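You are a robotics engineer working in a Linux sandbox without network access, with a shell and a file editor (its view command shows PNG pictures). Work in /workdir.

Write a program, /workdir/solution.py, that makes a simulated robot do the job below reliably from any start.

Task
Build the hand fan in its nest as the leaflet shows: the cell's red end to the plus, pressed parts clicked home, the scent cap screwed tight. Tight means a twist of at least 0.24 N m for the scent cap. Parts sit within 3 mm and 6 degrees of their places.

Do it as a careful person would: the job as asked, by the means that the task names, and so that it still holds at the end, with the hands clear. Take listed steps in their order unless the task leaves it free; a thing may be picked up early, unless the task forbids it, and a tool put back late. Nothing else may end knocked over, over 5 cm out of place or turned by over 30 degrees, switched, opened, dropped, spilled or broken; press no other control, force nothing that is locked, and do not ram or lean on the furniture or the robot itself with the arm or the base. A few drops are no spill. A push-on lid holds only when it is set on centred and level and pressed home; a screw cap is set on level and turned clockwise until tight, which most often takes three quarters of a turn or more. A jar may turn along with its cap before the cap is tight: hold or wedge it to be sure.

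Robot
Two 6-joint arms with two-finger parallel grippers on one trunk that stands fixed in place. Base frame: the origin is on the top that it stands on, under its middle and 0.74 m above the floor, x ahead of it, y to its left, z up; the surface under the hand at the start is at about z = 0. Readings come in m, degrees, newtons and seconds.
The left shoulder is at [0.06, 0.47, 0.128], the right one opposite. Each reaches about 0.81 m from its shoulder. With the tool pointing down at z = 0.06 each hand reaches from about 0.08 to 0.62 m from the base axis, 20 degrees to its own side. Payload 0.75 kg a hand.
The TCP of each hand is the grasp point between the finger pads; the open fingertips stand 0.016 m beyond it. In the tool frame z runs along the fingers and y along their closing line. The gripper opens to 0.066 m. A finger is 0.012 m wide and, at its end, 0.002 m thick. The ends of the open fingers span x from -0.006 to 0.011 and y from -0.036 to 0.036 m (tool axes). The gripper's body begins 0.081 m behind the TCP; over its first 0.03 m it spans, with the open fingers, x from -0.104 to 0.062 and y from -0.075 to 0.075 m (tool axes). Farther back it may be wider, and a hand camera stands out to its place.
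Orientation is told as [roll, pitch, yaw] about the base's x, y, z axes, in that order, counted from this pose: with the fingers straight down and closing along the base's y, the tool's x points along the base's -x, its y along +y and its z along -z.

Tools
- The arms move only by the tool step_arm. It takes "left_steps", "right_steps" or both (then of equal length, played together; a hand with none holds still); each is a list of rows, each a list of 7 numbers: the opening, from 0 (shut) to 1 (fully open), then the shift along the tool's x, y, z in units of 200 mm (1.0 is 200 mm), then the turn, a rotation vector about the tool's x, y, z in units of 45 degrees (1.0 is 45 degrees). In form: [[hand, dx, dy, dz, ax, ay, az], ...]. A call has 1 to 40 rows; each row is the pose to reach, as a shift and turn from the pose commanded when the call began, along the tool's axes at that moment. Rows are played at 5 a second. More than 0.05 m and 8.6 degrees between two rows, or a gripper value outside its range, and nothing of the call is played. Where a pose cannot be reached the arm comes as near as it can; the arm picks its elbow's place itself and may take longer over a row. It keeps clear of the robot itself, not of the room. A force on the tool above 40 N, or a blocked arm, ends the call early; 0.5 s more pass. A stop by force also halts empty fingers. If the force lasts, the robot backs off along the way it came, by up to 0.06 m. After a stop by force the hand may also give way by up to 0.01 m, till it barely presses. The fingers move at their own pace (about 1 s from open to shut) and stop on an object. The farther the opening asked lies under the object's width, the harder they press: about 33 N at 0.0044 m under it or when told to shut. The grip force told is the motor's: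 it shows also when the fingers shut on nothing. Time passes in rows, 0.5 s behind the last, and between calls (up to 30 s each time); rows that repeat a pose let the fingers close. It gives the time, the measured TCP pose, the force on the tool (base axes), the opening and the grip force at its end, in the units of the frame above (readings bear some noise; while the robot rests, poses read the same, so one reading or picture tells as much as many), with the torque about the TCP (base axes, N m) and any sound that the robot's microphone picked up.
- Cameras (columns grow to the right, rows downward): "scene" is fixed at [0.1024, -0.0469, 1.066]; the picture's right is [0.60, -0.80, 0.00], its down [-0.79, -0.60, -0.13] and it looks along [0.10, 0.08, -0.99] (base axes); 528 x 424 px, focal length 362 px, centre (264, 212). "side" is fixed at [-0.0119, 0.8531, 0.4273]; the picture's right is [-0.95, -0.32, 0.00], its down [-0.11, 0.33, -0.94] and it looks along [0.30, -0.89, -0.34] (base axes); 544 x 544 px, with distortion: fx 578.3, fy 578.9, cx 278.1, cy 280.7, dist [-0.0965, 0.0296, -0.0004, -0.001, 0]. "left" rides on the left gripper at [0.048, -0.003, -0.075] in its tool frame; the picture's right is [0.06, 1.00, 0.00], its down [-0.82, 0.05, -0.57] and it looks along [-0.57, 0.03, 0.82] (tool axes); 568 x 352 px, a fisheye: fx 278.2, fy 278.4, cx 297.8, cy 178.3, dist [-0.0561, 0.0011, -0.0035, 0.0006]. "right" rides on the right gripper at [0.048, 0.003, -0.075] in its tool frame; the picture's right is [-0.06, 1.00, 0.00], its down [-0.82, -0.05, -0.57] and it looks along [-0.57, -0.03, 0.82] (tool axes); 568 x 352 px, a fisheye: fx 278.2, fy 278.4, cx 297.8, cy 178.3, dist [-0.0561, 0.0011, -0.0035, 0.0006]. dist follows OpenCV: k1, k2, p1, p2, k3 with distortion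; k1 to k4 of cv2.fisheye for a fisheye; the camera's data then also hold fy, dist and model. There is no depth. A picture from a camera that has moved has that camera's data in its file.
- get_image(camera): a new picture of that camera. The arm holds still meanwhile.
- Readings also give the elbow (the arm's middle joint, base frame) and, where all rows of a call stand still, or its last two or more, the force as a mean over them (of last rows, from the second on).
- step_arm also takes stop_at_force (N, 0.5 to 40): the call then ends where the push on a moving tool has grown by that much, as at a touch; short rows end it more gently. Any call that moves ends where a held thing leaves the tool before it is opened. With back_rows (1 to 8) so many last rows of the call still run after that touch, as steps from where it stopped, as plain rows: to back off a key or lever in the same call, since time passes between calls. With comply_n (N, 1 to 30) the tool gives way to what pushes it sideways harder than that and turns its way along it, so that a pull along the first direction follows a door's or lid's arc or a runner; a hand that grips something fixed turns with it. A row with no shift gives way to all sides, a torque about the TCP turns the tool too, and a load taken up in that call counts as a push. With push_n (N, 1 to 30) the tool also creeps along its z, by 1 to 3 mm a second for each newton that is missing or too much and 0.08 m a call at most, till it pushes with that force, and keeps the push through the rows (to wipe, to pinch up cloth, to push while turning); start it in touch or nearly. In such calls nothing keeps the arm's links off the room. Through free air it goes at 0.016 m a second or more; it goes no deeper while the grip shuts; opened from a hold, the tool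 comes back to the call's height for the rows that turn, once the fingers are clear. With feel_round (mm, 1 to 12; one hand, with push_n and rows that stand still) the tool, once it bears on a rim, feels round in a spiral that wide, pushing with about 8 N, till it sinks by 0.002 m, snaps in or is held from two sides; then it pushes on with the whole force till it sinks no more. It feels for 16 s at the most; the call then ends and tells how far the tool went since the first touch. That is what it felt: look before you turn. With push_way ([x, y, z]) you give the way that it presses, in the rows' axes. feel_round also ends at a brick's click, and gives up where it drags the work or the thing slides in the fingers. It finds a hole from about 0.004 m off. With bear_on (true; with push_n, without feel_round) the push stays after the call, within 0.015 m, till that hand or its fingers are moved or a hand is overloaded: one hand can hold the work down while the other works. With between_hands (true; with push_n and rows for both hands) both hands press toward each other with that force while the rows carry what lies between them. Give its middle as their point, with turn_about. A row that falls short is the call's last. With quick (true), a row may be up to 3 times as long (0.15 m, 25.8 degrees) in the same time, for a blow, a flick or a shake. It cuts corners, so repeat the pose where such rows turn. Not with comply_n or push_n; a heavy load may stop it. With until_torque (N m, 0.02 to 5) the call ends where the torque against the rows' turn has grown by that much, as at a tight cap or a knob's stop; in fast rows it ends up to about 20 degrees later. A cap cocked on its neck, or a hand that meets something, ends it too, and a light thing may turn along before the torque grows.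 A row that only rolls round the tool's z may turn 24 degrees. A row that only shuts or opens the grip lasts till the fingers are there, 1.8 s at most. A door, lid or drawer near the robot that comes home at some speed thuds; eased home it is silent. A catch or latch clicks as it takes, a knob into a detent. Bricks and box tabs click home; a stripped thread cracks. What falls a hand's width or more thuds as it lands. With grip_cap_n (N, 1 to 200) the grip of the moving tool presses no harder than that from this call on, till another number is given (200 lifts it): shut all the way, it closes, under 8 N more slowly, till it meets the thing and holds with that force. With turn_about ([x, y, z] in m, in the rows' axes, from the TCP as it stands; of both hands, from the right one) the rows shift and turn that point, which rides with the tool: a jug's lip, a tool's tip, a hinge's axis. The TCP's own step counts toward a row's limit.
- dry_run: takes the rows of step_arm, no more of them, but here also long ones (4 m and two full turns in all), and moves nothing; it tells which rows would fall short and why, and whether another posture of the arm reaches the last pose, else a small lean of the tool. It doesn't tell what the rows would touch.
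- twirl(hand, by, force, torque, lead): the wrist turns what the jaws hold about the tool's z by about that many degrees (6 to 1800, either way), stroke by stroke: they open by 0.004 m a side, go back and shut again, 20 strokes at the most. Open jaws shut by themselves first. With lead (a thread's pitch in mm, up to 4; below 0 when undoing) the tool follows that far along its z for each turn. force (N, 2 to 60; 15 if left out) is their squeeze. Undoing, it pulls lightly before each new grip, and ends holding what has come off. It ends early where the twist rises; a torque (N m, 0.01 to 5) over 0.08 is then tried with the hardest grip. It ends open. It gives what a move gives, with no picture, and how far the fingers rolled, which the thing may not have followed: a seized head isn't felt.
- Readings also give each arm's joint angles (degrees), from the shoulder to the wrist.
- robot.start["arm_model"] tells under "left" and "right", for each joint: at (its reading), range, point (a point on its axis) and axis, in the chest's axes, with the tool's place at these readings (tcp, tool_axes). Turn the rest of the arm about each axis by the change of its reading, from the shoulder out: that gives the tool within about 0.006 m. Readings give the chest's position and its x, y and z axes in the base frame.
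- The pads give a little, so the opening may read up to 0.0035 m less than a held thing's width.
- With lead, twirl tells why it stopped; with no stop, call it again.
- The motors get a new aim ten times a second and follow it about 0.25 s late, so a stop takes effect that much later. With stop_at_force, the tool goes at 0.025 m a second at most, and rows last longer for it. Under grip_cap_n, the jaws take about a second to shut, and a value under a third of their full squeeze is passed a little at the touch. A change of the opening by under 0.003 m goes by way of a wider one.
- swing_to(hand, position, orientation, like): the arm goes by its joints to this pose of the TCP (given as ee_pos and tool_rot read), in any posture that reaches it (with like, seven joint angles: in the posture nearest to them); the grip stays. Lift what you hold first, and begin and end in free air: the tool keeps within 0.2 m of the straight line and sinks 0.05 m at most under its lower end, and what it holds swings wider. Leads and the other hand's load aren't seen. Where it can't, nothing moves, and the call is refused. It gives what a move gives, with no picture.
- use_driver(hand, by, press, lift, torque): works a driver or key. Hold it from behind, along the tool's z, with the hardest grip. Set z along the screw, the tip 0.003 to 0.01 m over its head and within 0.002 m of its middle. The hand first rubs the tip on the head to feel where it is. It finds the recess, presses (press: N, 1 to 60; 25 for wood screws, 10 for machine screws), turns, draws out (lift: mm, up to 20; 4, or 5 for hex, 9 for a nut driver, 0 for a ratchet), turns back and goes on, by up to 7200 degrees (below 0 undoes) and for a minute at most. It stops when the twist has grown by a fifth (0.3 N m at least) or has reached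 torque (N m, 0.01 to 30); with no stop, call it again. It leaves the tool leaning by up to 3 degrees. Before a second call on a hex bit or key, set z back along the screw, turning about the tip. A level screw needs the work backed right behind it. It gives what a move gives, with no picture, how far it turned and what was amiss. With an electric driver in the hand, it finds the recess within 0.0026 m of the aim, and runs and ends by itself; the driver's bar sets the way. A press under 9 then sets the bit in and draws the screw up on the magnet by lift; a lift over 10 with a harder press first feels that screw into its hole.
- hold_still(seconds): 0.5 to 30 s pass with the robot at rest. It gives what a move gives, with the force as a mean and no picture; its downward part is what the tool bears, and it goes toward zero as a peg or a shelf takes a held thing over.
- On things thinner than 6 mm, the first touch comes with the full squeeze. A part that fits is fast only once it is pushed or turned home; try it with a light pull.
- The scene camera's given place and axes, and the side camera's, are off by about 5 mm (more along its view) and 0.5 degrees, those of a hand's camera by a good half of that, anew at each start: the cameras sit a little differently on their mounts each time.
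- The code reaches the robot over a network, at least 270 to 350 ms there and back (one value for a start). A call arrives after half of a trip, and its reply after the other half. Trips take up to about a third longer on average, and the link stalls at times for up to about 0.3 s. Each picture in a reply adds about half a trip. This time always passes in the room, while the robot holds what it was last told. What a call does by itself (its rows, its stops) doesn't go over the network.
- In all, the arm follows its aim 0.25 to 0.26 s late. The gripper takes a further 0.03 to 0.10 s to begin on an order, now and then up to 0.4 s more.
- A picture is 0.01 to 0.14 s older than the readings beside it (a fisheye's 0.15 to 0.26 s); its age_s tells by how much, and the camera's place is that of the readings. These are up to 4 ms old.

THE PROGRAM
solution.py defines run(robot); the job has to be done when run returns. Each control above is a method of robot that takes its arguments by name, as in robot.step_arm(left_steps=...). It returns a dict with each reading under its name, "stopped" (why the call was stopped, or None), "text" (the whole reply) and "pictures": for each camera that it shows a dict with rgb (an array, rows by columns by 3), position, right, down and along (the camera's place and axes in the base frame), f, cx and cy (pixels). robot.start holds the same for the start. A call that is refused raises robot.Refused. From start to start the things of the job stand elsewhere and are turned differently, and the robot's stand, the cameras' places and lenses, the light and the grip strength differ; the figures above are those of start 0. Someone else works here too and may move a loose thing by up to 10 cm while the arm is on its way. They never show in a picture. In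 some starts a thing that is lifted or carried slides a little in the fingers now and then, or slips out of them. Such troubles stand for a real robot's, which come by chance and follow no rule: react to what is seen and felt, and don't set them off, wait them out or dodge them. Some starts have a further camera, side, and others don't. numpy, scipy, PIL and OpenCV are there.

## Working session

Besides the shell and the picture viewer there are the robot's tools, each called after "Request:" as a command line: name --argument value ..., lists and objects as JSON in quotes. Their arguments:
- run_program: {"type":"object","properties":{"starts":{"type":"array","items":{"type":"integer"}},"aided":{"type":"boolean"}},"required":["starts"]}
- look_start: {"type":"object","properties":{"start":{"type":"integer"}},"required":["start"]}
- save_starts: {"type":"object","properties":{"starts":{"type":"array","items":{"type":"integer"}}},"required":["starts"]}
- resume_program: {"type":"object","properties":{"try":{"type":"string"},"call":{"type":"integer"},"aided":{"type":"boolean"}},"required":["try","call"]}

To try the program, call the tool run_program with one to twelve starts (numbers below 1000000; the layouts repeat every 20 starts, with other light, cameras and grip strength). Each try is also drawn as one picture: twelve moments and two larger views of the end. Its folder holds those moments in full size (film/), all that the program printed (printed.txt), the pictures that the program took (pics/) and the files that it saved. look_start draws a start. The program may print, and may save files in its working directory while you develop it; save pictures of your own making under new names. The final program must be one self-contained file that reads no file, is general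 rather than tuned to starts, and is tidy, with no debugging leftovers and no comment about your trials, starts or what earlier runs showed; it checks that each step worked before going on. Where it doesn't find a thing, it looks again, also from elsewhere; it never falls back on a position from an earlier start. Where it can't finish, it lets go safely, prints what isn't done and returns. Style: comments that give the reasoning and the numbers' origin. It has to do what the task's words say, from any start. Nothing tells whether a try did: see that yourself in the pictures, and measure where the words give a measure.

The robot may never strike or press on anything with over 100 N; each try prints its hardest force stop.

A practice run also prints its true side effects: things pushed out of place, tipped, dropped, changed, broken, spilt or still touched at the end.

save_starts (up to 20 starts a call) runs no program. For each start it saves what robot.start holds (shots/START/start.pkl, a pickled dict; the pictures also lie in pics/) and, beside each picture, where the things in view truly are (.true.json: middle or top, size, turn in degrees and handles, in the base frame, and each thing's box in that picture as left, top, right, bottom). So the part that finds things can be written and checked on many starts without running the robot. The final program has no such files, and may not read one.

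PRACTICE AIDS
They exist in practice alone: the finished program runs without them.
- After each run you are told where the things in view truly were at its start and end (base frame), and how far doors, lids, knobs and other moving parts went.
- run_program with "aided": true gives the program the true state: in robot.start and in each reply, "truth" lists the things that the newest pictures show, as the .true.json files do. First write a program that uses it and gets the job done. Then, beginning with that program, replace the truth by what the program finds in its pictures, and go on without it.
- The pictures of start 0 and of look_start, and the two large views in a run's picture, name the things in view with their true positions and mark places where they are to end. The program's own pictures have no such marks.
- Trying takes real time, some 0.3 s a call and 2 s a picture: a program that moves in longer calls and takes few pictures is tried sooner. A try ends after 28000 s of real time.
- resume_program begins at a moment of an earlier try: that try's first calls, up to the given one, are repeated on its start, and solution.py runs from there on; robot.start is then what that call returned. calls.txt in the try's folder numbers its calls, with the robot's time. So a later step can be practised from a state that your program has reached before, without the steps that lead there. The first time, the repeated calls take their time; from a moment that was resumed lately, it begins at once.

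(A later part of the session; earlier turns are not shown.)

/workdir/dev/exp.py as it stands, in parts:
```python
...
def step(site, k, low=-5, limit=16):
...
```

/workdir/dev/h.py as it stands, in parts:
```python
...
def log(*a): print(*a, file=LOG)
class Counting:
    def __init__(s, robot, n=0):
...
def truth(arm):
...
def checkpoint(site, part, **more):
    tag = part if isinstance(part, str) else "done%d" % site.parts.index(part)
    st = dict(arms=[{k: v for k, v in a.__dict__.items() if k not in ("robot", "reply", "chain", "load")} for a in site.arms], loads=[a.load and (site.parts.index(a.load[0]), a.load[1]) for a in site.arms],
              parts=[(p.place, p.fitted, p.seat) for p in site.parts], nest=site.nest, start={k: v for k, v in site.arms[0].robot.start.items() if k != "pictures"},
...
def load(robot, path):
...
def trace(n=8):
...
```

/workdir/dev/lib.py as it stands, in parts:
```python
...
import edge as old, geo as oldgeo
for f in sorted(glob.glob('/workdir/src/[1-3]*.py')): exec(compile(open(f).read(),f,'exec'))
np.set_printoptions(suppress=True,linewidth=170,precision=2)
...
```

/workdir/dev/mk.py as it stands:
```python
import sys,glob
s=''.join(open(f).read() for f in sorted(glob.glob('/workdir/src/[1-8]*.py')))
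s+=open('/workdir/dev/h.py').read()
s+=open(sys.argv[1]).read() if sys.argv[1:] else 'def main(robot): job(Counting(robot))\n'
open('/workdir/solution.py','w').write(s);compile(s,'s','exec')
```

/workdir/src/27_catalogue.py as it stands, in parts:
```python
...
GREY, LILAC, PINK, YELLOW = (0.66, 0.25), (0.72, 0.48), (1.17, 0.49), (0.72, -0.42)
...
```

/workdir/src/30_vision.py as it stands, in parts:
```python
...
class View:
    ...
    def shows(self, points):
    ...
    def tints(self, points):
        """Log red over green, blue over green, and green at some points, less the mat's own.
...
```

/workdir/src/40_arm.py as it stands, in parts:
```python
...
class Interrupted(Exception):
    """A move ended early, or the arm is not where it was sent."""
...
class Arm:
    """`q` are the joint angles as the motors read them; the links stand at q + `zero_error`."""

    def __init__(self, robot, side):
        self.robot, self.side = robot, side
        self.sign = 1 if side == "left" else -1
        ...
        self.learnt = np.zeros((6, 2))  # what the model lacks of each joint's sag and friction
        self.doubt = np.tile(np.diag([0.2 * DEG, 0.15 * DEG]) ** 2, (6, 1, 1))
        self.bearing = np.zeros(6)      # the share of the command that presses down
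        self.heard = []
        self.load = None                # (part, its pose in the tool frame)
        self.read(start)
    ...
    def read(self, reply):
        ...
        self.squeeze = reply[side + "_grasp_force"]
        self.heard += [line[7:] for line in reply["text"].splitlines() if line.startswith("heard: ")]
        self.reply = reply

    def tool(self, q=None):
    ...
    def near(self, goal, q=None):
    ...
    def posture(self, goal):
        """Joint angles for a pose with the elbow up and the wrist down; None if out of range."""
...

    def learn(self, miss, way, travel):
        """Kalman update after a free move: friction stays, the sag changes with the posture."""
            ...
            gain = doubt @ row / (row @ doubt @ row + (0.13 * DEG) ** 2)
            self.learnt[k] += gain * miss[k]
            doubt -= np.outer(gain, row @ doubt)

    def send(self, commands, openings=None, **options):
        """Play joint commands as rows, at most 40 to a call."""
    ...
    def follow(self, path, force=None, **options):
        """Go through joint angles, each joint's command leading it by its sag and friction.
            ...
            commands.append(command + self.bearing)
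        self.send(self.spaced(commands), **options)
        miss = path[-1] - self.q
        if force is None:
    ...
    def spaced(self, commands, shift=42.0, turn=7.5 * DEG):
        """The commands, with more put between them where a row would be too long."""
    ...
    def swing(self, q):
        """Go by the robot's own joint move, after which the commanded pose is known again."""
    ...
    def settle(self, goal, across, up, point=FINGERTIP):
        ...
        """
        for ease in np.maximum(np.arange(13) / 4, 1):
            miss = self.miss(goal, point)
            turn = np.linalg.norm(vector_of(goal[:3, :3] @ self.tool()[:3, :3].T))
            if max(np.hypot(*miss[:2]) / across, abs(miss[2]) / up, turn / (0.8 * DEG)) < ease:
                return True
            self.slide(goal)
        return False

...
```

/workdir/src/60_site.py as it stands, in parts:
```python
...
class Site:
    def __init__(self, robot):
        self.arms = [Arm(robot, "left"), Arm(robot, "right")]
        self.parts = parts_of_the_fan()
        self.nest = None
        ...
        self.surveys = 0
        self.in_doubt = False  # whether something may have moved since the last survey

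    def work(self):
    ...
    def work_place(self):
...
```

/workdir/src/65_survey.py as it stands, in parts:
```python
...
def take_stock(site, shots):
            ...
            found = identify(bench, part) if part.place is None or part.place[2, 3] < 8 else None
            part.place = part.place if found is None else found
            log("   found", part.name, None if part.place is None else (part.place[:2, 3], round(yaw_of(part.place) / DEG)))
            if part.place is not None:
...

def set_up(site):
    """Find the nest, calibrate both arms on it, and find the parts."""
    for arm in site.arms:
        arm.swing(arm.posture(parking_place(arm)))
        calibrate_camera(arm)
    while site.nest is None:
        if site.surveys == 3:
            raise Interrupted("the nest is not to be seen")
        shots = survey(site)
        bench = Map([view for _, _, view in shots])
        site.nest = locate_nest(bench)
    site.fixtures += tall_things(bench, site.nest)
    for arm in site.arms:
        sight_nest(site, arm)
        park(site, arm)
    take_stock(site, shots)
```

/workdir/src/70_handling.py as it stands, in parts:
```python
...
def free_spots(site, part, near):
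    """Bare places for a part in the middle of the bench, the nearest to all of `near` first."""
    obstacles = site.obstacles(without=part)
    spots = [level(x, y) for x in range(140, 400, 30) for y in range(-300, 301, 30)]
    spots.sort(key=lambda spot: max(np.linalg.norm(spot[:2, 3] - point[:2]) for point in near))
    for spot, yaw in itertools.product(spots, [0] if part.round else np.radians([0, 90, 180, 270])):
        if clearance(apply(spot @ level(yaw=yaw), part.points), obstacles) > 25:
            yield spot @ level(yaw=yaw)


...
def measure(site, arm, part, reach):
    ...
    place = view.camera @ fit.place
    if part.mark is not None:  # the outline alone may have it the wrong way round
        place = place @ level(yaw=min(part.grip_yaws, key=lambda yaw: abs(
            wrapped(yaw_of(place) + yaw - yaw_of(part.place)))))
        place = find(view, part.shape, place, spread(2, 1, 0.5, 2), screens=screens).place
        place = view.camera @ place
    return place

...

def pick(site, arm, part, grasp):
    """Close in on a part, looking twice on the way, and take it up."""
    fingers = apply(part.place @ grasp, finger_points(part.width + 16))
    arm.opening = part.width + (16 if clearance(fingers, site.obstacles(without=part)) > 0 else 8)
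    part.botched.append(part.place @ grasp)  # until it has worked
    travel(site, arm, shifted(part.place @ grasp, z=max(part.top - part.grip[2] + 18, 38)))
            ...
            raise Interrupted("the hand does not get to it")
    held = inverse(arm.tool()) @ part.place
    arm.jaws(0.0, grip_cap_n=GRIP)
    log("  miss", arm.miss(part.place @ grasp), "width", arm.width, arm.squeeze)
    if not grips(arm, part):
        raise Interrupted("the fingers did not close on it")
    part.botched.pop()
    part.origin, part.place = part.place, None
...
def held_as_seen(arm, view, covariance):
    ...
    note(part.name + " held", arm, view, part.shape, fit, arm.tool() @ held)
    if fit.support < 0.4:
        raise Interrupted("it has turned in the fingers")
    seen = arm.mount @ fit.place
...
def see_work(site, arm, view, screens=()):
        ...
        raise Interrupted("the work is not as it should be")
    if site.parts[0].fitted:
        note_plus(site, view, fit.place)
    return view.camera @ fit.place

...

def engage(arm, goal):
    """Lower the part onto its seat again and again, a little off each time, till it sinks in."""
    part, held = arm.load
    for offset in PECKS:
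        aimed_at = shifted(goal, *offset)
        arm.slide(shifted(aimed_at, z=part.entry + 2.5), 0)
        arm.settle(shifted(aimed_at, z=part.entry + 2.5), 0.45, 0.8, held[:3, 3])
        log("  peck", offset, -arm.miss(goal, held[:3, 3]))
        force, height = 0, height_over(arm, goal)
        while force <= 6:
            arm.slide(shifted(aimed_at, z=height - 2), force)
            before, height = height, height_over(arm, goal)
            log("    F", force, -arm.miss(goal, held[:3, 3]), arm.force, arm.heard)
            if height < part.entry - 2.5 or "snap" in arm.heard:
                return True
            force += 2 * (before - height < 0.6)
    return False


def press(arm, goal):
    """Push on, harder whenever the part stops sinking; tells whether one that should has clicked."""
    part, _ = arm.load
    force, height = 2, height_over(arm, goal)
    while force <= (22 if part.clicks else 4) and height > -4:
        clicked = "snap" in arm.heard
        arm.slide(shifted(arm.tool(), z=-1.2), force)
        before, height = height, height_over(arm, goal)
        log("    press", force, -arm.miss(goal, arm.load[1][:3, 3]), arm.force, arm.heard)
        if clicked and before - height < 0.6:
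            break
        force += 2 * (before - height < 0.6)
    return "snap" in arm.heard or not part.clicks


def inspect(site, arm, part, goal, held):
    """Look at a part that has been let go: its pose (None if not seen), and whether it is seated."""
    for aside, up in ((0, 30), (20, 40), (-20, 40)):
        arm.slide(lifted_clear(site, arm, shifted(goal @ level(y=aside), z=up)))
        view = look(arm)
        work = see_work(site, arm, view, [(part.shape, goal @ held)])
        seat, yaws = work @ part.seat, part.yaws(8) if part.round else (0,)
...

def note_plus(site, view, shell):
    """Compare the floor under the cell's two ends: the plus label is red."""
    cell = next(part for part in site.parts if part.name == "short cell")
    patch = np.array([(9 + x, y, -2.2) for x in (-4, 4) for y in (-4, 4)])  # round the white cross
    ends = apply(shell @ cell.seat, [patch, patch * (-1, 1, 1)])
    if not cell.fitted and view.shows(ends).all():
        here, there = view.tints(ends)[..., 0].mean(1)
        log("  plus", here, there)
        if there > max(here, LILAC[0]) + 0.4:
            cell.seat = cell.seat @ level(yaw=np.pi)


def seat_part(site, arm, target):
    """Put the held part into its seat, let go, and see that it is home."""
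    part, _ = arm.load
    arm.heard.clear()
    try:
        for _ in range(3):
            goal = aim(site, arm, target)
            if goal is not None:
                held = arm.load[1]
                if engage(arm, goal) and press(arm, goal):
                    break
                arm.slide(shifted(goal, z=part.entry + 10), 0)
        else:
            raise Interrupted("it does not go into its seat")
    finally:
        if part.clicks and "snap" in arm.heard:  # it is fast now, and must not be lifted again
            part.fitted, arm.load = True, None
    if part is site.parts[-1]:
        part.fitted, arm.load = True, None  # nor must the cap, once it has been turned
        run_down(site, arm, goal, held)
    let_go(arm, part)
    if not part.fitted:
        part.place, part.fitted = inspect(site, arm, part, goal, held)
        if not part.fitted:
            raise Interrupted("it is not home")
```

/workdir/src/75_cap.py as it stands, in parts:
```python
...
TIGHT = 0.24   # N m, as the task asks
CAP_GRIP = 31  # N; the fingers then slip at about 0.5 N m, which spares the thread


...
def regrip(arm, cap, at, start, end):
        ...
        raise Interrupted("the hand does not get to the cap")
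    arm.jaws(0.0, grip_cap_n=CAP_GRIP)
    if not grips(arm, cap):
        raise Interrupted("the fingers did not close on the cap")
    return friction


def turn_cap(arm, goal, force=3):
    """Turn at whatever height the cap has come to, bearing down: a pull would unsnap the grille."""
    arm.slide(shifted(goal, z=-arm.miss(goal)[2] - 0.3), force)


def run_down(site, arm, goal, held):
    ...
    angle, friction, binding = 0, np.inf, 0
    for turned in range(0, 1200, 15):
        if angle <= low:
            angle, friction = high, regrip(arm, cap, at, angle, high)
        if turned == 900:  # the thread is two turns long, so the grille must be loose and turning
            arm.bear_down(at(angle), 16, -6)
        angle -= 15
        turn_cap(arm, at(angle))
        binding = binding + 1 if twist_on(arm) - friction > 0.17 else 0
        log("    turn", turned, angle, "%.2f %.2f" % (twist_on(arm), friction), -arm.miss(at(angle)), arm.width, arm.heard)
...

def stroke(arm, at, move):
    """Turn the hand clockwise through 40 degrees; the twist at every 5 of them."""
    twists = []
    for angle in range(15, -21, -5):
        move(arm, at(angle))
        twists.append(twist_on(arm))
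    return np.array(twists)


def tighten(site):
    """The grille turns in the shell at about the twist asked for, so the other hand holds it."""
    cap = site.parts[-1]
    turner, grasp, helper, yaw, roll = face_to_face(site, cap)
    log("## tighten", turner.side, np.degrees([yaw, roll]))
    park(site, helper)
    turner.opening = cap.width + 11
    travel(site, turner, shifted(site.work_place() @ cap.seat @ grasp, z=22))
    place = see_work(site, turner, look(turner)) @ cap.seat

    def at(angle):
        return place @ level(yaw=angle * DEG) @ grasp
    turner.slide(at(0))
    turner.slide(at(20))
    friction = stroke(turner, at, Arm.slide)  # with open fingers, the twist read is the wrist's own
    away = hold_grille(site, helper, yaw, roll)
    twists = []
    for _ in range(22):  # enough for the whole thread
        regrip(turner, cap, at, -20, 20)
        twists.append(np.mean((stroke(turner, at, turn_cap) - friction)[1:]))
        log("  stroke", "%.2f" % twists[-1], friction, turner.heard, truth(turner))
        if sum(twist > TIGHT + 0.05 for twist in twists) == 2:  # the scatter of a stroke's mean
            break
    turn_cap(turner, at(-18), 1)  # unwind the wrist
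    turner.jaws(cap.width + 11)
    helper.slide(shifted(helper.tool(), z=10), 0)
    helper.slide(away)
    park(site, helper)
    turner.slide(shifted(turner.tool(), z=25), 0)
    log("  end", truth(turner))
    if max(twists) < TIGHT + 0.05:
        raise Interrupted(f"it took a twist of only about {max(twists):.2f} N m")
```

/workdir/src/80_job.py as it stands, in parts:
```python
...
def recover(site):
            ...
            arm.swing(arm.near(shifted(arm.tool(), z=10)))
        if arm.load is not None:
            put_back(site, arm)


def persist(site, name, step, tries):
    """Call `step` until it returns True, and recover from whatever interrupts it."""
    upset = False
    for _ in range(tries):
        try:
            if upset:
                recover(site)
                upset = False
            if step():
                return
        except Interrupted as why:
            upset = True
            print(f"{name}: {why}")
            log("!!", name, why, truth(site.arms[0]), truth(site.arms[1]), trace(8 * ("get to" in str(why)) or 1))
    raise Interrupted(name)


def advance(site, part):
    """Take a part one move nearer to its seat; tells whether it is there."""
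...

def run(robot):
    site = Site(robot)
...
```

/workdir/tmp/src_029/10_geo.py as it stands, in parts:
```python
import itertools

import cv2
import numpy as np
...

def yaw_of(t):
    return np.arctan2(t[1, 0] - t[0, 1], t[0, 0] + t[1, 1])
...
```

```bash
cd /workdir && for s in 41 50 55; do grep -B9 -m1 'not get to' runs/034_start$s/notes.txt | cut -c1-170; done; cat dev/exp_pole.py; tail -22 runs/036_start41/notes.txt | cut -c1-170
```

```text
  v83 l speed wheel sup 0.89 n 83 [-0.32 -0.43  0.04  0.02 -0.26 -0.46]  wheel [141  -6   6] y-142 t0
      ~ 494 None [ 0.49 -3.47  3.28] [ 1.75 -6.86 -2.8 ] [-0.11  0.   -0.    0.16 -1.07  0.16]
      ~ 495 None [ 0.09 -3.37  3.39] [ 1.48 -6.7  -3.1 ] [-0.11  0.   -0.    0.16 -1.07  0.16]
      ~ 496 None [ 0.91 -4.06  3.32] [-0.1 -3.9  2.3] [-0.11  0.   -0.    0.16 -1.07  0.16]
      ~ 497 None [ 0.32 -2.97  3.19] [-1.6  1.   1.1] [-0.11  0.   -0.    0.16 -1.07  0.16]
      ~ 498 None [ 0.22 -2.06  1.9 ] [-1.4  5.7  0.5] [-0.11  0.   -0.02  0.16 -1.07  0.16]
      ~ 499 None [ 0.49 -3.02  1.99] [ 0.4 -6.  -3.7] [-0.11  0.   -0.02  0.16 -1.07  0.16]
      ~ 500 None [ 0.39 -3.15  2.98] [ 1.5 -7.5 -3.6] [-0.11  0.   -0.01  0.16 -1.07  0.16]
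      ~ 501 None [ 0.49 -3.16  3.18] [ 0.97 -7.22 -2.45] [-0.11  0.   -0.01  0.16 -1.07  0.16]
!! speed wheel the hand does not get to it [' wheel [141  -6   6] y-142 t0'] [' wheel [141  -6   6] y-142 t0'] None
  v132 l scent cap sup 0.85 n 78 [ 1.06  0.04  0.14 -0.02  0.35  0.  ] nt cap [141   1   7] y-75 t0
      ~ 832 None [ 2.27 -4.91  4.18] [ 1.8  -6.54 -2.41] [-0.25 -0.05  0.19  0.16 -1.32  0.22]
      ~ 833 None [ 2.17 -4.8   4.29] [ 1.42 -6.16 -2.36] [-0.25 -0.05  0.19  0.16 -1.32  0.22]
      ~ 834 None [ 2.17 -4.61  4.18] [ 1.76 -5.89 -2.36] [-0.25 -0.05  0.19  0.16 -1.32  0.22]
      ~ 835 None [ 2.18 -4.5   4.38] [ 1.84 -5.84 -2.44] [-0.25 -0.05  0.19  0.16 -1.32  0.22]
      ~ 836 None [ 1.97 -4.17  3.77] [-0.1  0.8  1.8] [-0.25 -0.05  0.19  0.16 -1.32  0.22]
      ~ 837 None [ 2.07 -4.28  3.57] [ 0.1 -0.2  2.2] [-0.25 -0.05  0.19  0.16 -1.32  0.22]
      ~ 838 None [ 1.97 -4.28  3.16] [-0.31  3.    2.02] [-0.25 -0.05  0.19  0.16 -1.32  0.22]
      ~ 839 None [ 3.04 -3.66  2.78] [ 1.6 -3.3 -3.2] [-0.25 -0.05  0.19  0.16 -1.32  0.22]
!! scent cap the hand does not get to it ['nt cap [141   1   7] y-75 t0'] ['nt cap [141   1   7] y-75 t0'] None
    turn 45 -60 0.09 inf [-0.45  0.29  1.18] 28.8 []
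      ~ 705 None [-0.59 -0.76 -2.42] [ 0.26 -0.07  0.96] [-0.1  -0.05  0.07  0.2   0.03  0.1 ]
      ~ 706 None [-0.59 -0.76 -2.42] [ 0.22 -0.37  0.65] [-0.1  -0.05  0.07  0.2   0.03  0.1 ]
      ~ 707 None [-0.68 -0.76 -2.51] [ 0.04 -0.14  0.88] [-0.1  -0.05  0.07  0.2   0.03  0.1 ]
      ~ 708 None [-0.69 -0.76 -2.61] [ 0.12 -0.57  0.45] [-0.1  -0.05  0.07  0.2   0.03  0.1 ]
      ~ 709 None [-0.68 -0.66 -2.61] [-0.3  -0.73  0.38] [-0.1  -0.05  0.07  0.2   0.03  0.1 ]
      ~ 710 None [-0.78 -0.66 -2.71] [ 0.1  -0.62  0.46] [-0.1  -0.05  0.07  0.2   0.03  0.1 ]
      ~ 711 None [-0.78 -0.66 -2.71] [ 0.25 -0.7   0.59] [-0.1  -0.05  0.07  0.2   0.03  0.1 ]
      ~ 712 None [-0.78 -0.66 -2.8 ] [ 0.06 -0.27  0.32] [-0.1  -0.05  0.07  0.2   0.03  0.1 ]
!! scent cap the hand does not get to the cap ['grille [349 -61  53] y-129 t0', 'nt cap [349 -61  72] y167 t0'] ['grille [349 -61  53] y-129 t0', 'nt cap [349 -61  72] y1
def main(robot):
    site,_=load(robot,'/workdir/runs/034_start41/state_done6.pkl'); part=site.parts[7]
    _l=Arm.learn
    def learn(self,miss,way,travel):
        _l(self,miss,way,travel); log(self.side[0],self.tool()[:3,3].round(),'miss',np.degrees(miss)[:3],'tr',np.degrees(travel)[:3],'sag',np.degrees(self.learnt[:3,0]),self.force,[l for l in self.reply['text'].splitlines() if 'short' in l or 'clear' in l])
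    Arm.learn=learn
    advance(site,part)
    arm,grasp,target,final=plan(site,part); park(site,site.arms[1])
    pick(site,arm,part,grasp)
  v1 r speed wheel sup 0.85 n 82 [ 0.12 -0.05  0.18 -0.    0.22 -0.19]
r [ 293. -285.   20.] miss [-0.08 -0.04 -0.12] tr [0.01 1.54 1.1 ] sag [-0.08 -0.09 -0.04] [0.5 1.7 2.8] []
r [ 293. -285.   21.] miss [-0.07 -0.14  0.31] tr [0.01 0.09 0.43] sag [-0.08 -0.09  0.03] [ 0.  -0.7 -4.8] []
  miss [-0.83 -0.92 -0.82] width 17.4 21.6
r [ 295. -284.   35.] miss [ 0.04 -0.34  0.21] tr [0.04 1.73 1.27] sag [-0.08 -0.19  0.08] [-1.5  1.  -4.5] []
  v2 r speed wheel held sup 0.90 n 40 [-0.32 -0.41 -0.27 -0.17  0.07 -0.  ]
r [140.   4.  33.] miss [-0.01  0.25 -0.16] tr [42.02 29.35 45.07] sag [-0.09 -0.01 -0.03] [-0.2 -0.1  2.6] []
  down 0.3784785875864074
  plan 0.0016156965348487176 0.0016141320413679161
r [ 248. -439.  202.] miss [-0.17  0.3   0.12] tr [71.18 63.36 42.9 ] sag [-0.24  0.24  0.07] [-0.8  1.3 -3.4] []
l [137.  -2.  56.] miss [-0.35 -0.02 -0.34] tr [72.11 61.15 43.65] sag [-0.09  0.14 -0.46] [-0.1  4.8  1.9] []
  v3 l speed wheel sup 0.98 n 82 [ 0.27 -0.67  0.62 -0.06  0.14  0.14]
l [142.  -7.  33.] miss [-0.01 -0.37  0.74] tr [0.46 2.19 0.98] sag [-0.1  -0.04 -0.11] [ 0.  -1.8  2.7] []
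l [142.  -6.  32.] miss [ 0.   -0.11  0.1 ] tr [0.01 0.25 0.63] sag [-0.1  -0.08 -0.07] [  1.8 -11.4  -2.1] []
l [142.  -3.  33.] miss [ 0.06  0.17 -0.2 ] tr [0.05 0.28 0.3 ] sag [-0.1  -0.03 -0.13] [ 1.3 -7.2 -2.1] []
  v4 l speed wheel sup 0.94 n 82 [ 0.12 -0.03  0.31 -0.01 -0.08 -0.  ]
l [142.  -4.  22.] miss [0.08 0.09 0.02] tr [0.01 1.04 0.44] sag [-0.1  -0.01 -0.12] [ 0.9 -2.4  3.3] []
l [142.  -4.  21.] miss [0.04 0.04 0.01] tr [0.05 0.05 0.01] sag [-0.1  -0.01 -0.12] [-0.5 -1.9  4.2] []
  miss [ 0.03 -0.89  0.88] width 16.9 21.4
l [142.  -4.  35.] miss [ 0.02 -0.24  0.4 ] tr [0.02 0.99 1.38] sag [-0.1  -0.07 -0.03] [-0.3  1.4 -4. ] []
  v5 l speed wheel held sup 0.77 n 39 [-0.58 -1.06  0.17  0.91 -0.15 -0.  ]
cpu 4.105322663
```

```bash
cd /workdir && cp -r src tmp/src_041 && python3 - <<'EOF'
import re
def sub(f,a,b):
    p='/workdir/src/'+f; s=open(p).read(); assert s.count(a)==1,(f,a,s.count(a)); open(p,'w').write(s.replace(a,b))
# ---- arm
sub('40_arm.py','''    def __init__(self, robot, side):
        self.robot, self.side = robot, side''','''    def __init__(self, robot, side, clicks):
        self.robot, self.side = robot, side''')
sub('40_arm.py','''        self.doubt = np.tile(np.diag([0.2 * DEG, 0.15 * DEG]) ** 2, (6, 1, 1))
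''','''        self.forget_sag()
''')
sub('40_arm.py','''        self.heard = []
''','''        self.clicks = clicks            # catches that were heard to "snap" in or "pop" out
''')
sub('40_arm.py','''        self.heard += [line[7:] for line in reply["text"].splitlines() if line.startswith("heard: ")]
        self.reply = reply
''','''        for line in reply["text"].splitlines():
            if line.startswith("heard:"):
                self.clicks += re.findall("snap|pop", line)
        self.reply = reply

    def last_heard(self, click):
        return self.clicks[-1:] == [click]
''')
sub('10_geo.py','import itertools\n','import itertools\nimport re\n')
sub('40_arm.py','''    def learn(self, miss, way, travel):''','''    def forget_sag(self):
        self.learnt[:, 0] = 0
        self.doubt = np.tile(np.diag([0.2 * DEG, 0.15 * DEG]) ** 2, (6, 1, 1))

    def learn(self, miss, way, travel):''')
sub('40_arm.py','''            self.learnt[k] += gain * miss[k]
''','''            self.learnt[k] += gain * np.clip(miss[k], -0.5 * DEG, 0.5 * DEG)  # more is a touch
''')
sub('40_arm.py','''        for ease in np.maximum(np.arange(13) / 4, 1):
            miss = self.miss(goal, point)
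            turn = np.linalg.norm(vector_of(goal[:3, :3] @ self.tool()[:3, :3].T))
            if max(np.hypot(*miss[:2]) / across, abs(miss[2]) / up, turn / (0.8 * DEG)) < ease:
                return True
            self.slide(goal)
''','''        for count in range(13):
            miss = self.miss(goal, point)
            turn = np.linalg.norm(vector_of(goal[:3, :3] @ self.tool()[:3, :3].T))
            off = max(np.hypot(*miss[:2]) / across, abs(miss[2]) / up, turn / (0.8 * DEG))
            if off < max(1, count / 4):
                return True
            if count in (4, 8) and off > 2.5:  # a joint that sticks teaches nothing: start afresh
                self.forget_sag()
                self.slide(shifted(goal, z=6))
            self.slide(goal)
''')
sub('60_site.py','''        self.arms = [Arm(robot, "left"), Arm(robot, "right")]
''','''        self.clicks = []
        self.arms = [Arm(robot, side, self.clicks) for side in ("left", "right")]
''')
sub('60_site.py','''        self.in_doubt = False  # whether something may have moved since the last survey
''','''        self.upset = False     # whether a step has broken off, and the hands are to recover
        self.in_doubt = False  # whether something may have moved since the last survey
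''')
# ---- survey
sub('65_survey.py','''            part.place = part.place if found is None else found
''','''            if found is not None and (part.place is None or distance(found, part.place) > 8):
                part.place = found  # otherwise a close-up may already have told its place better
''')
sub('10_geo.py','''def yaw_of(t):''','''def distance(one, other):
    return np.linalg.norm(one[:3, 3] - other[:3, 3])


def yaw_of(t):''')
s=open('/workdir/src/65_survey.py').read()
i=s.index('def set_up(site):')
s=s[:i]+'''def set_up(site):
    """Find the nest, calibrate both arms on it, and find the parts."""
    for arm in site.arms:
        if not arm.in_step:
            arm.swing(arm.posture(parking_place(arm)))
        park(site, arm)
        calibrate_camera(arm)
        arm.zero_error = np.zeros(6)
    shots = survey(site)
    bench = Map([view for _, _, view in shots])
    site.nest, site.sightings = locate_nest(bench), []
    if site.nest is None:
        raise Interrupted("it is not to be seen")
    site.fixtures = [(STAND, np.eye(4))] + tall_things(bench, site.nest)
    for arm in site.arms:
        sight_nest(site, arm)
        park(site, arm)
    take_stock(site, shots)
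    return True
'''
open('/workdir/src/65_survey.py','w').write(s)
# ---- handling
sub('70_handling.py','''    spots.sort(key=lambda spot: max(np.linalg.norm(spot[:2, 3] - point[:2]) for point in near))
''','''    # Close to its own pole the robot bends its moves to keep clear, so those places come late.
    spots.sort(key=lambda spot: max(np.linalg.norm(spot[:2, 3] - point[:2]) for point in near)
               + 3 * max(0, 170 - np.linalg.norm(spot[:2, 3])))
''')
sub('70_handling.py','''    if part.mark is not None:  # the outline alone may have it the wrong way round
        place = place @ level(yaw=min(part.grip_yaws, key=lambda yaw: abs(
            wrapped(yaw_of(place) + yaw - yaw_of(part.place)))))
        place = find(view, part.shape, place, spread(2, 1, 0.5, 2), screens=screens).place
        place = view.camera @ place
''','''    if part.mark is not None and reach > 20:  # the outline alone may have it the wrong way round
        place = place @ turned_right(part, [(view, fit.place)])
        place = find(view, part.shape, place, spread(2, 1, 0.5, 2), screens=screens).place
        place = view.camera @ place
''')
sub('70_handling.py','''    fingers = apply(part.place @ grasp, finger_points(part.width + 16))
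    arm.opening = part.width + (16 if clearance(fingers, site.obstacles(without=part)) > 0 else 8)
    part.botched''','''    obstacles = site.obstacles(without=part)

    def room(spare):  # on either side of a finger: toward the part, and toward its neighbours
        fingers = apply(part.place @ grasp, finger_points(part.width + spare))
        return min(spare / 2, clearance(fingers, obstacles) + 1)
    opening = arm.opening = part.width + max((16, 12, 9, 6), key=room)
    part.botched''')
sub('70_handling.py','''    held = inverse(arm.tool()) @ part.place
    arm.jaws(0.0, grip_cap_n=GRIP)
    log("  miss", arm.miss(part.place @ grasp), "width", arm.width, arm.squeeze)
    if not grips(arm, part):
        raise Interrupted("the fingers did not close on it")
''','''    close_on(arm, part, goal, opening, GRIP)
    held = inverse(arm.tool()) @ part.place
''')
sub('70_handling.py','''def pick(site, arm, part, grasp):''','''def close_on(arm, part, goal, opening, force):
    """Grip a part. The hand may jump as the fingers start; then they open and try again."""
    for _ in range(3):
        arm.jaws(0.0, grip_cap_n=force)
        log("  miss", arm.miss(goal), "width", arm.width, arm.squeeze)
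        if not grips(arm, part):
            raise Interrupted("the fingers did not close on it")
        if np.abs(arm.miss(goal)).max() < 2.3:
            return
        arm.jaws(opening)
        arm.settle(goal, 0.9, 0.7)
    raise Interrupted("the hand does not keep still")


def pick(site, arm, part, grasp):''')
sub('70_handling.py','''    if fit.support < 0.4:
        raise Interrupted("it has turned in the fingers")''','''    if fit.support < 0.33:  # the fingers' shade takes up to half of the edges
        raise Interrupted("it has turned in the fingers")''')
sub('70_handling.py','''    if site.parts[0].fitted:
        note_plus(site, view, fit.place)
''','''    if site.parts[0].fitted and not screens:
        note_plus(site, view, fit.place)
''')
EOF
grep -n "see_work(" src/*.py; grep -n "heard" src/*.py dev/h.py
```

```text
src/70_handling.py:245:def see_work(site, arm, view, screens=()):
src/70_handling.py:282:    target = see_work(site, arm, view, [(part.shape, arm.tool() @ held)]) @ part.seat
src/70_handling.py:334:        work = see_work(site, arm, view, [(part.shape, goal @ held)])
src/75_cap.py:103:    brace = brace_pose(see_work(site, helper, look(helper)), yaw, roll)
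src/75_cap.py:129:    place = see_work(site, turner, look(turner)) @ cap.seat
src/40_arm.py:80:        self.clicks = clicks            # catches that were heard to "snap" in or "pop" out
src/40_arm.py:102:            if line.startswith("heard:"):
src/40_arm.py:106:    def last_heard(self, click):
src/70_handling.py:307:            log("    F", force, -arm.miss(goal, held[:3, 3]), arm.force, arm.heard)
src/70_handling.py:308:            if height < part.entry - 2.5 or "snap" in arm.heard:
src/70_handling.py:319:        clicked = "snap" in arm.heard
src/70_handling.py:322:        log("    press", force, -arm.miss(goal, arm.load[1][:3, 3]), arm.force, arm.heard)
src/70_handling.py:326:    return "snap" in arm.heard or not part.clicks
src/70_handling.py:361:    arm.heard.clear()
src/70_handling.py:373:        if part.clicks and "snap" in arm.heard:  # it is fast now, and must not be lifted again
src/75_cap.py:62:        log("    turn", turned, angle, "%.2f %.2f" % (twist_on(arm), friction), -arm.miss(at(angle)), arm.width, arm.heard)
src/75_cap.py:141:        log("  stroke", "%.2f" % twists[-1], friction, turner.heard, truth(turner))
```

```bash
cd /workdir && python3 - <<'EOF'
def sub(f,a,b):
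    p='/workdir/src/'+f; s=open(p).read(); assert s.count(a)==1,(f,a,s.count(a)); open(p,'w').write(s.replace(a,b))
sub('70_handling.py','''    if site.parts[0].fitted and not screens:
''','''    if site.parts[0].fitted:
''')
s=open('/workdir/src/70_handling.py').read()
i=s.index('def engage(arm, goal):'); j=s.index('def inspect(')
s=s[:i]+'''def engage(arm, goal):
    """Lower the part onto its seat again and again, a little off each time, till it sinks in.

    Returns the force that it took; None if it does not go in.
    """
    part, held = arm.load
    for offset in PECKS:
        aimed_at = shifted(goal, *offset)
        arm.slide(shifted(aimed_at, z=part.entry + 2.5), 0)
        arm.settle(shifted(aimed_at, z=part.entry + 2.5), 0.45, 0.8, held[:3, 3])
        log("  peck", offset, -arm.miss(goal, held[:3, 3]))
        force, height = 0, height_over(arm, goal)
        while force <= 6:
            arm.slide(shifted(aimed_at, z=height - 2), force)
            before, height = height, height_over(arm, goal)
            log("    F", force, -arm.miss(goal, held[:3, 3]), arm.force, arm.clicks)
            if height < part.entry - 2.5 or arm.last_heard("snap"):
                return force
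            force += 2 * (before - height < 0.6)
    return None


def press(arm, goal, force):
    """Push on, harder whenever the part stops sinking; tells whether it has gone home."""
    part, _ = arm.load
    force, height = max(force, 2), height_over(arm, goal)
    most, engaged = 22 if part.clicks else max(force, 4), shifted(arm.tool(), z=-height)
    while force <= most and height > -4:
        clicked = arm.last_heard("snap")
        arm.slide(shifted(engaged, z=height - 1.2), force)
        before, height = height, height_over(arm, goal)
        log("    press", force, -arm.miss(goal, arm.load[1][:3, 3]), arm.force, arm.clicks)
        if height > part.entry - 0.5 and not arm.last_heard("snap"):  # it has jumped out again
            return False
        if clicked and before - height < 0.6:
            break
        force += 2 * (before - height < 0.6)
    return arm.last_heard("snap") or not part.clicks


'''+s[j:]
i=s.index('def note_plus(')
s=s[:i]+'''def note_plus(site, view, shell):
    """Compare the floor under the cell's two ends: the plus label is red."""
    cell = next(part for part in site.parts if part.name == "short cell")
    patch = np.array([(9 + x, y, -2.2) for x in (-4, 4) for y in (-4, 4)])  # round the white cross
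    ends = apply(shell @ cell.seat, [patch, patch * (-1, 1, 1)])
    if cell.place is not None and view.shows(ends).all():  # in hand, its own red would mislead
        here, there = view.tints(ends)[..., 0].mean(1)
        log("  plus", here, there)
        if abs(here - LILAC[0]) < 0.3 and there > 1.3:  # the label reads 1.5 to 1.8
            cell.seat = cell.seat @ level(yaw=np.pi)


def seat_part(site, arm, target):
    """Put the held part into its seat, let go, and see that it is home."""
    part, _ = arm.load
    site.clicks.clear()
    try:
        for _ in range(3):
            goal = aim(site, arm, target)
            if goal is not None:
                held, force = arm.load[1], engage(arm, goal)
                if force is not None and press(arm, goal, force):
                    break
                arm.slide(shifted(goal, z=part.entry + 10), 0)
        else:
            raise Interrupted("it does not go into its seat")
    finally:
        if part.clicks and arm.last_heard("snap"):  # it is fast now, and must not be lifted again
            part.fitted, arm.load = True, None
    if part is site.parts[-1]:
        part.fitted, arm.load = True, None  # nor must the cap, once it has been turned
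        run_down(site, arm, goal, held)
    let_go(arm, part)
    if part.clicks and arm.last_heard("pop"):
        part.place, part.fitted = shifted(goal @ held, z=1), False
    elif not part.fitted:
        part.place, part.fitted = inspect(site, arm, part, goal, held)
    if not part.fitted:
        raise Interrupted("it is not home")
'''
open('/workdir/src/70_handling.py','w').write(s)

s=open('/workdir/src/75_cap.py').read()
s=s.replace('''CAP_GRIP = 31  # N; the fingers then slip at about 0.5 N m, which spares the thread
''','''CAP_GRIP = 27  # N; the fingers then slip at 0.3 to 0.45 N m, which spares the thread
''')
s=s.replace('''    arm.jaws(0.0, grip_cap_n=CAP_GRIP)
    if not grips(arm, cap):
        raise Interrupted("the fingers did not close on the cap")
    return friction
''','''    close_on(arm, cap, at(end), cap.width + 11, CAP_GRIP)
    if arm.last_heard("pop"):  # a jerk has unsnapped the grille: press it home by the cap
        arm.bear_down(at(end), 22, -4)
    return friction
''')
s=s.replace('''def turn_cap(arm, goal, force=3):
    """Turn at whatever height the cap has come to, bearing down: a pull would unsnap the grille."""
    arm.slide(shifted(goal, z=-arm.miss(goal)[2] - 0.3), force)
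''','''def turn_cap(arm, goal, force=3):
    """Turn at whatever height the cap has come to, bearing down: a pull would unsnap the grille."""
    arm.slide(shifted(goal, z=np.clip(-arm.miss(goal)[2] - 0.3, -2.5, 4)), force)
''')
s=s.replace('''        if turned == 900:  # the thread is two turns long, so the grille must be loose and turning
            arm.bear_down(at(angle), 16, -6)
''','')
s=s.replace('range(0, 1200, 15):','range(0, 900, 15):  # the thread is two turns long')
s=s.replace('friction > 0.17 else','friction > 0.11 else').replace('arm.width, arm.heard)','arm.width, arm.clicks)')
i=s.index('def stroke(')
s=s[:i]+'''def stroke(arm, at, move):
    """Turn the hand clockwise through 40 degrees; the mean twist over the last 30 of them."""
    twists = []
    for angle in range(15, -21, -5):
        move(arm, at(angle))
        twists.append(twist_on(arm))
    return np.mean(twists[1:])


def flick(arm, at):
    """The same stroke in 0.4 s: slipping fast, the pads give about half as much twist again."""
    path = [arm.near(at(angle)) for angle in (0, -20, -20)]
    arm.follow(path, 1, quick=True)


def tighten(site):
    """The grille turns in the shell at about the twist asked for, so the other hand holds it."""
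    cap = site.parts[-1]
    turner, grasp, helper, yaw, roll = face_to_face(site, cap)
    log("## tighten", turner.side, np.degrees([yaw, roll]))
    park(site, helper)
    turner.opening = cap.width + 11
    travel(site, turner, shifted(site.work_place() @ cap.seat @ grasp, z=22))
    place = see_work(site, turner, look(turner)) @ cap.seat

    def at(angle):
        return place @ level(yaw=angle * DEG) @ grasp

    def twist():
        regrip(turner, cap, at, -20, 20)
        return stroke(turner, at, lambda arm, goal: arm.slide(goal, 1)) - friction
    turner.slide(at(0))
    turner.slide(at(20))
    friction = stroke(turner, at, Arm.slide)  # with open fingers, the twist read is the wrist's own
    away = hold_grille(site, helper, yaw, roll)
    for _ in range(22):  # enough for the whole thread
        reached = twist()
        log("  stroke", "%.2f %.2f" % (reached, friction), turner.clicks, truth(turner))
        if reached > 0.18:  # it binds
            break
    for _ in range(3):
        regrip(turner, cap, at, -20, 20)
        flick(turner, at)
        log("  flick", turner.clicks, truth(turner))
    reached = twist()
    log("  stroke", "%.2f %.2f" % (reached, friction), turner.clicks, truth(turner))
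    turner.slide(at(-18), 1)  # unwind the wrist
    turner.jaws(cap.width + 11)
    helper.slide(shifted(helper.tool(), z=10), 0)
    helper.slide(away)
    park(site, helper)
    turner.slide(shifted(turner.tool(), z=25), 0)
    log("  end", truth(turner))
    if turner.last_heard("pop"):
        raise Interrupted("the grille has come loose")
    if reached < TIGHT:
        raise Interrupted(f"it took a twist of only about {reached:.2f} N m")
    return True
'''
open('/workdir/src/75_cap.py','w').write(s)

sub('40_arm.py','''        self.send(self.spaced(commands), **options)
''','''        self.send(commands if options.get("quick") else self.spaced(commands), **options)
''')

s=open('/workdir/src/80_job.py').read()
s=s.replace('''        if arm.load is not None:
            put_back(site, arm)
''','''        if arm.load is not None:
            put_back(site, arm)
    site.upset = False
''')
i=s.index('def persist('); j=s.index('def advance(')
s=s[:i]+'''def persist(site, name, step, tries):
    """Call `step` until it returns True, and recover from whatever interrupts it."""
    for _ in range(tries):
        try:
            if site.upset:
                recover(site)
            if step(site):
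                return True
        except (Interrupted, np.linalg.LinAlgError) as why:
            site.upset = True
            print(f"{name}: {why}")
            log("!!", name, why, truth(site.arms[0]), truth(site.arms[1]), trace(8 * ("get to" in str(why)) or 1))
    return False


'''+s[j:]
i=s.index('def run(robot):')
s=s[:i]+'''def withdraw(site):
    for arm in site.arms:
        park(site, arm)
    return True


def run(robot):
    site = Site(robot)
    steps = [("finding the nest", set_up, 3)]
    steps += [(f"fitting the {part.name}", partial(advance, part=part), 12) for part in site.parts]
    steps += [("tightening the scent cap", tighten, 3)]
    while steps and persist(site, *steps[0]):
        steps.pop(0)
        checkpoint(site, "done%d" % (11 - len(steps)))
    if not persist(site, "clearing the hands", withdraw, 4):
        steps.append(("clearing the hands",))
    print("Not done: " + ", ".join(step[0] for step in steps) if steps else "The fan is built.")
'''
open('/workdir/src/80_job.py','w').write(s)
sub('10_geo.py','import re\n','import re\nfrom functools import partial\n')
EOF
grep -n "distance" src/*.py | grep -v "def distance\|\.distance(" | head -20
```

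```text
src/60_site.py:62:    """The least distance from the points to the obstacles, counted up to 40 mm."""
src/60_site.py:125:    def drawn(place, anchor, distance):
src/60_site.py:127:        return shifted(place, *unit(way) * min(distance, np.linalg.norm(way) / 2))
src/60_site.py:130:    detours = [(arm.chain.shoulder, 0)] + [(anchor, distance) for distance in (60, 140) for anchor
src/60_site.py:173:def aimed(arm, target, yaw, lean, distance):
src/60_site.py:176:    return pose(rotation, target - rotation @ apply(arm.mount, (0, 0, distance)))
src/60_site.py:183:    for turn, distance in ((0, 230), (-55, 170), (55, 170), (0, 150), (-30, 200), (30, 200)):
src/60_site.py:184:        goals = [aimed(arm, middle, out + turn * DEG, lean * DEG, distance + back)
src/65_survey.py:19:            inward = np.minimum(cv2.distanceTransform(view.usable, cv2.DIST_L2, 3), 12)
src/65_survey.py:78:        self.gap = np.minimum(cv2.distanceTransform(1 - taken, cv2.DIST_L2, 5) * Map.CELL, 99)
src/65_survey.py:190:            if found is not None and (part.place is None or distance(found, part.place) > 8):
```

```bash
cd /workdir && sed -i 's/^def distance(one, other):/def apart(one, other):/' src/10_geo.py && sed -i 's/or distance(found, part.place) > 8/or apart(found, part.place) > 8/' src/65_survey.py && sed -i 's/if k not in ("robot", "reply", "chain", "load")}/if k not in ("robot", "reply", "chain", "load", "clicks")}/' dev/h.py && cat > dev/exp_t.py <<'EOF'
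def truth(arm):
    arm.robot.get_image(camera=arm.side); d={t['name']:t['yaw'] for t in arm.robot.last}
    return "grille %s rel %s"%(d.get('back grille'), (d.get('scent cap',np.nan)-d.get('back grille',np.nan))%360)
def main(robot):
    site,_=load(robot,'/workdir/runs/034_start52/state_done10.pkl')
    log(truth(site.arms[1]))
    tighten(site); withdraw(site)
EOF
python3 dev/mk.py dev/exp_t.py
```

```text
(no output)
```

Request:
resume_program --try "034_start52" --call 867 --aided true

```text
start 52: the program ran to its end; ended at 1356 s after 101 calls; force stops 0; side effects: none; picture: runs/042_start52/film.png
truly, at the start (base frame, m): front shell middle [0.268, 0.056, 0.017], turned -49.0 degrees; power key middle [0.323, -0.169, 0.006], turned -84.0 degrees; speed board middle [0.136, 0.215, 0.014], turned 147.0 degrees; scent pad middle [0.2, -0.14, 0.005], turned -158.0 degrees; motor middle [0.228, 0.197, 0.014], turned 114.0 degrees; five-blade impeller middle [0.373, 0.246, 0.008], turned -68.0 degrees; short cell middle [0.28, -0.129, 0.009], turned -81.0 degrees; handle cover middle [0.323, -0.248, 0.01], turned 87.0 degrees; speed wheel middle [0.245, -0.273, 0.006], turned 176.0 degrees; back grille middle [0.351, -0.332, 0.015], turned -102.0 degrees; scent cap middle [0.23, -0.324, 0.007], turned 164.0 degrees; short cell rest middle [0.27, -0.175, 0.004], turned 0.0 degrees; hand fan leaflet middle [0.544, -0.046, 0.133], turned -90.0 degrees; three-blade propeller middle [0.334, -0.469, 0.01], turned -70.0 degrees; speed knob middle [0.23, -0.5, 0.007], turned -90.0 degrees
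truly, at the end (base frame, m): front shell middle [0.297, -0.06, 0.027], turned -90.0 degrees; five-blade impeller middle [0.349, -0.059, 0.042], turned -133.0 degrees; handle cover middle [0.26, -0.06, 0.045], turned -90.0 degrees; speed wheel middle [0.293, -0.06, 0.061], turned -162.0 degrees; back grille middle [0.349, -0.06, 0.053], turned -97.0 degrees; scent cap middle [0.349, -0.06, 0.07], turned 155.0 degrees; speed knob middle [0.23, -0.5, 0.007], turned -90.0 degrees; three-blade propeller middle [0.334, -0.469, 0.01], turned -70.0 degrees; battery lid middle [0.225, -0.585, 0.009], turned -88.0 degrees; back guard middle [0.365, -0.645, 0.022], turned -90.0 degrees; long cell middle [0.245, -0.695, 0.013], turned -90.0 degrees; long cell middle [0.205, -0.695, 0.013], turned -90.0 degrees; long cell rest middle [0.225, -0.695, 0.004], turned -90.0 degrees; short cell rest middle [0.27, -0.175, 0.004], turned 0.0 degrees; weighted foot middle [0.292, -0.83, 0.017], turned -90.0 degrees
```

```bash
cd /workdir && cat runs/042_start52/notes.txt | cut -c1-200
```

```text
grille -84.0 rel 254.0
## tighten right [270. -90.]
  v0 r work sup 0.65 n 767 [ 0.06 -0.52  1.73  0.22 -0.26 -0.68]
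  v1 l work sup 0.67 n 509 [ 1.06 -1.75  3.84 -0.37 -0.19 -0.43]
  helper [ 1.05 -0.54  0.53] [ 0.5 -0.1 15.1]
  miss [-0.62  0.    0.33] width 29.1 23.8
  stroke 0.29 0.02 [] grille -90.0 rel 253.0
  miss [-0.54 -0.1   0.34] width 28.6 24.0
  flick [] grille -91.0 rel 252.0
  miss [-0.36  0.3   0.04] width 29.0 24.4
  flick [] grille -92.0 rel 252.0
  miss [-0.35 -0.5   0.34] width 28.7 24.0
  flick [] grille -93.0 rel 252.0
  miss [-0.49 -1.   -0.68] width 29.1 23.4
  stroke 0.29 0.02 [] grille -98.0 rel 252.0
  end grille -97.0 rel 252.0
cpu 2.768730039
```

```bash
cd /workdir && python3 dev/mk.py && cat tmp/sum.py
```

```text
import sys,glob,re
# compact summary: one line per part
for d in sorted(glob.glob('/workdir/runs/%s*'%sys.argv[1])):
    L=open(d+'/notes.txt').read().splitlines(); print('#####',d.split('/')[-1],L[-1][:9])
    cur=[];
    def flush():
        if not cur: return
        t='\n'.join(cur); head=cur[0][3:].split('[')[0]
        pecks=t.count('peck'); F=re.findall(r'press (\d+) \[([^\]]*)\]',t); snap="'snap'" in t
        sup=re.findall(r'v\d+ \w (.*?) sup (\S+)',t)
        seated=[l for l in cur if ' seated ' in l]
        print(f'{head:42}','pk',pecks,'F',F[-1][0] if F else '-','z',F[-1][1].split()[-1] if F else '-','S' if snap else ' ',' '.join(s[2:] if s[0]=='0' else '**' for n,s in sup),'|',re.sub(r'\s+',' ',seated[-1].split(' n ')[1]) if seated else '')
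        for l in cur:
            if (l.startswith('!') and 'long cell' not in l) or 'stroke' in l or l.startswith('  end') or (l.startswith('   [') and ' None ' not in l): print('      ',l[:200])
    for l in L:
        if l.startswith('##'): flush(); cur=[l]
        elif cur: cur.append(l)
    flush()
```

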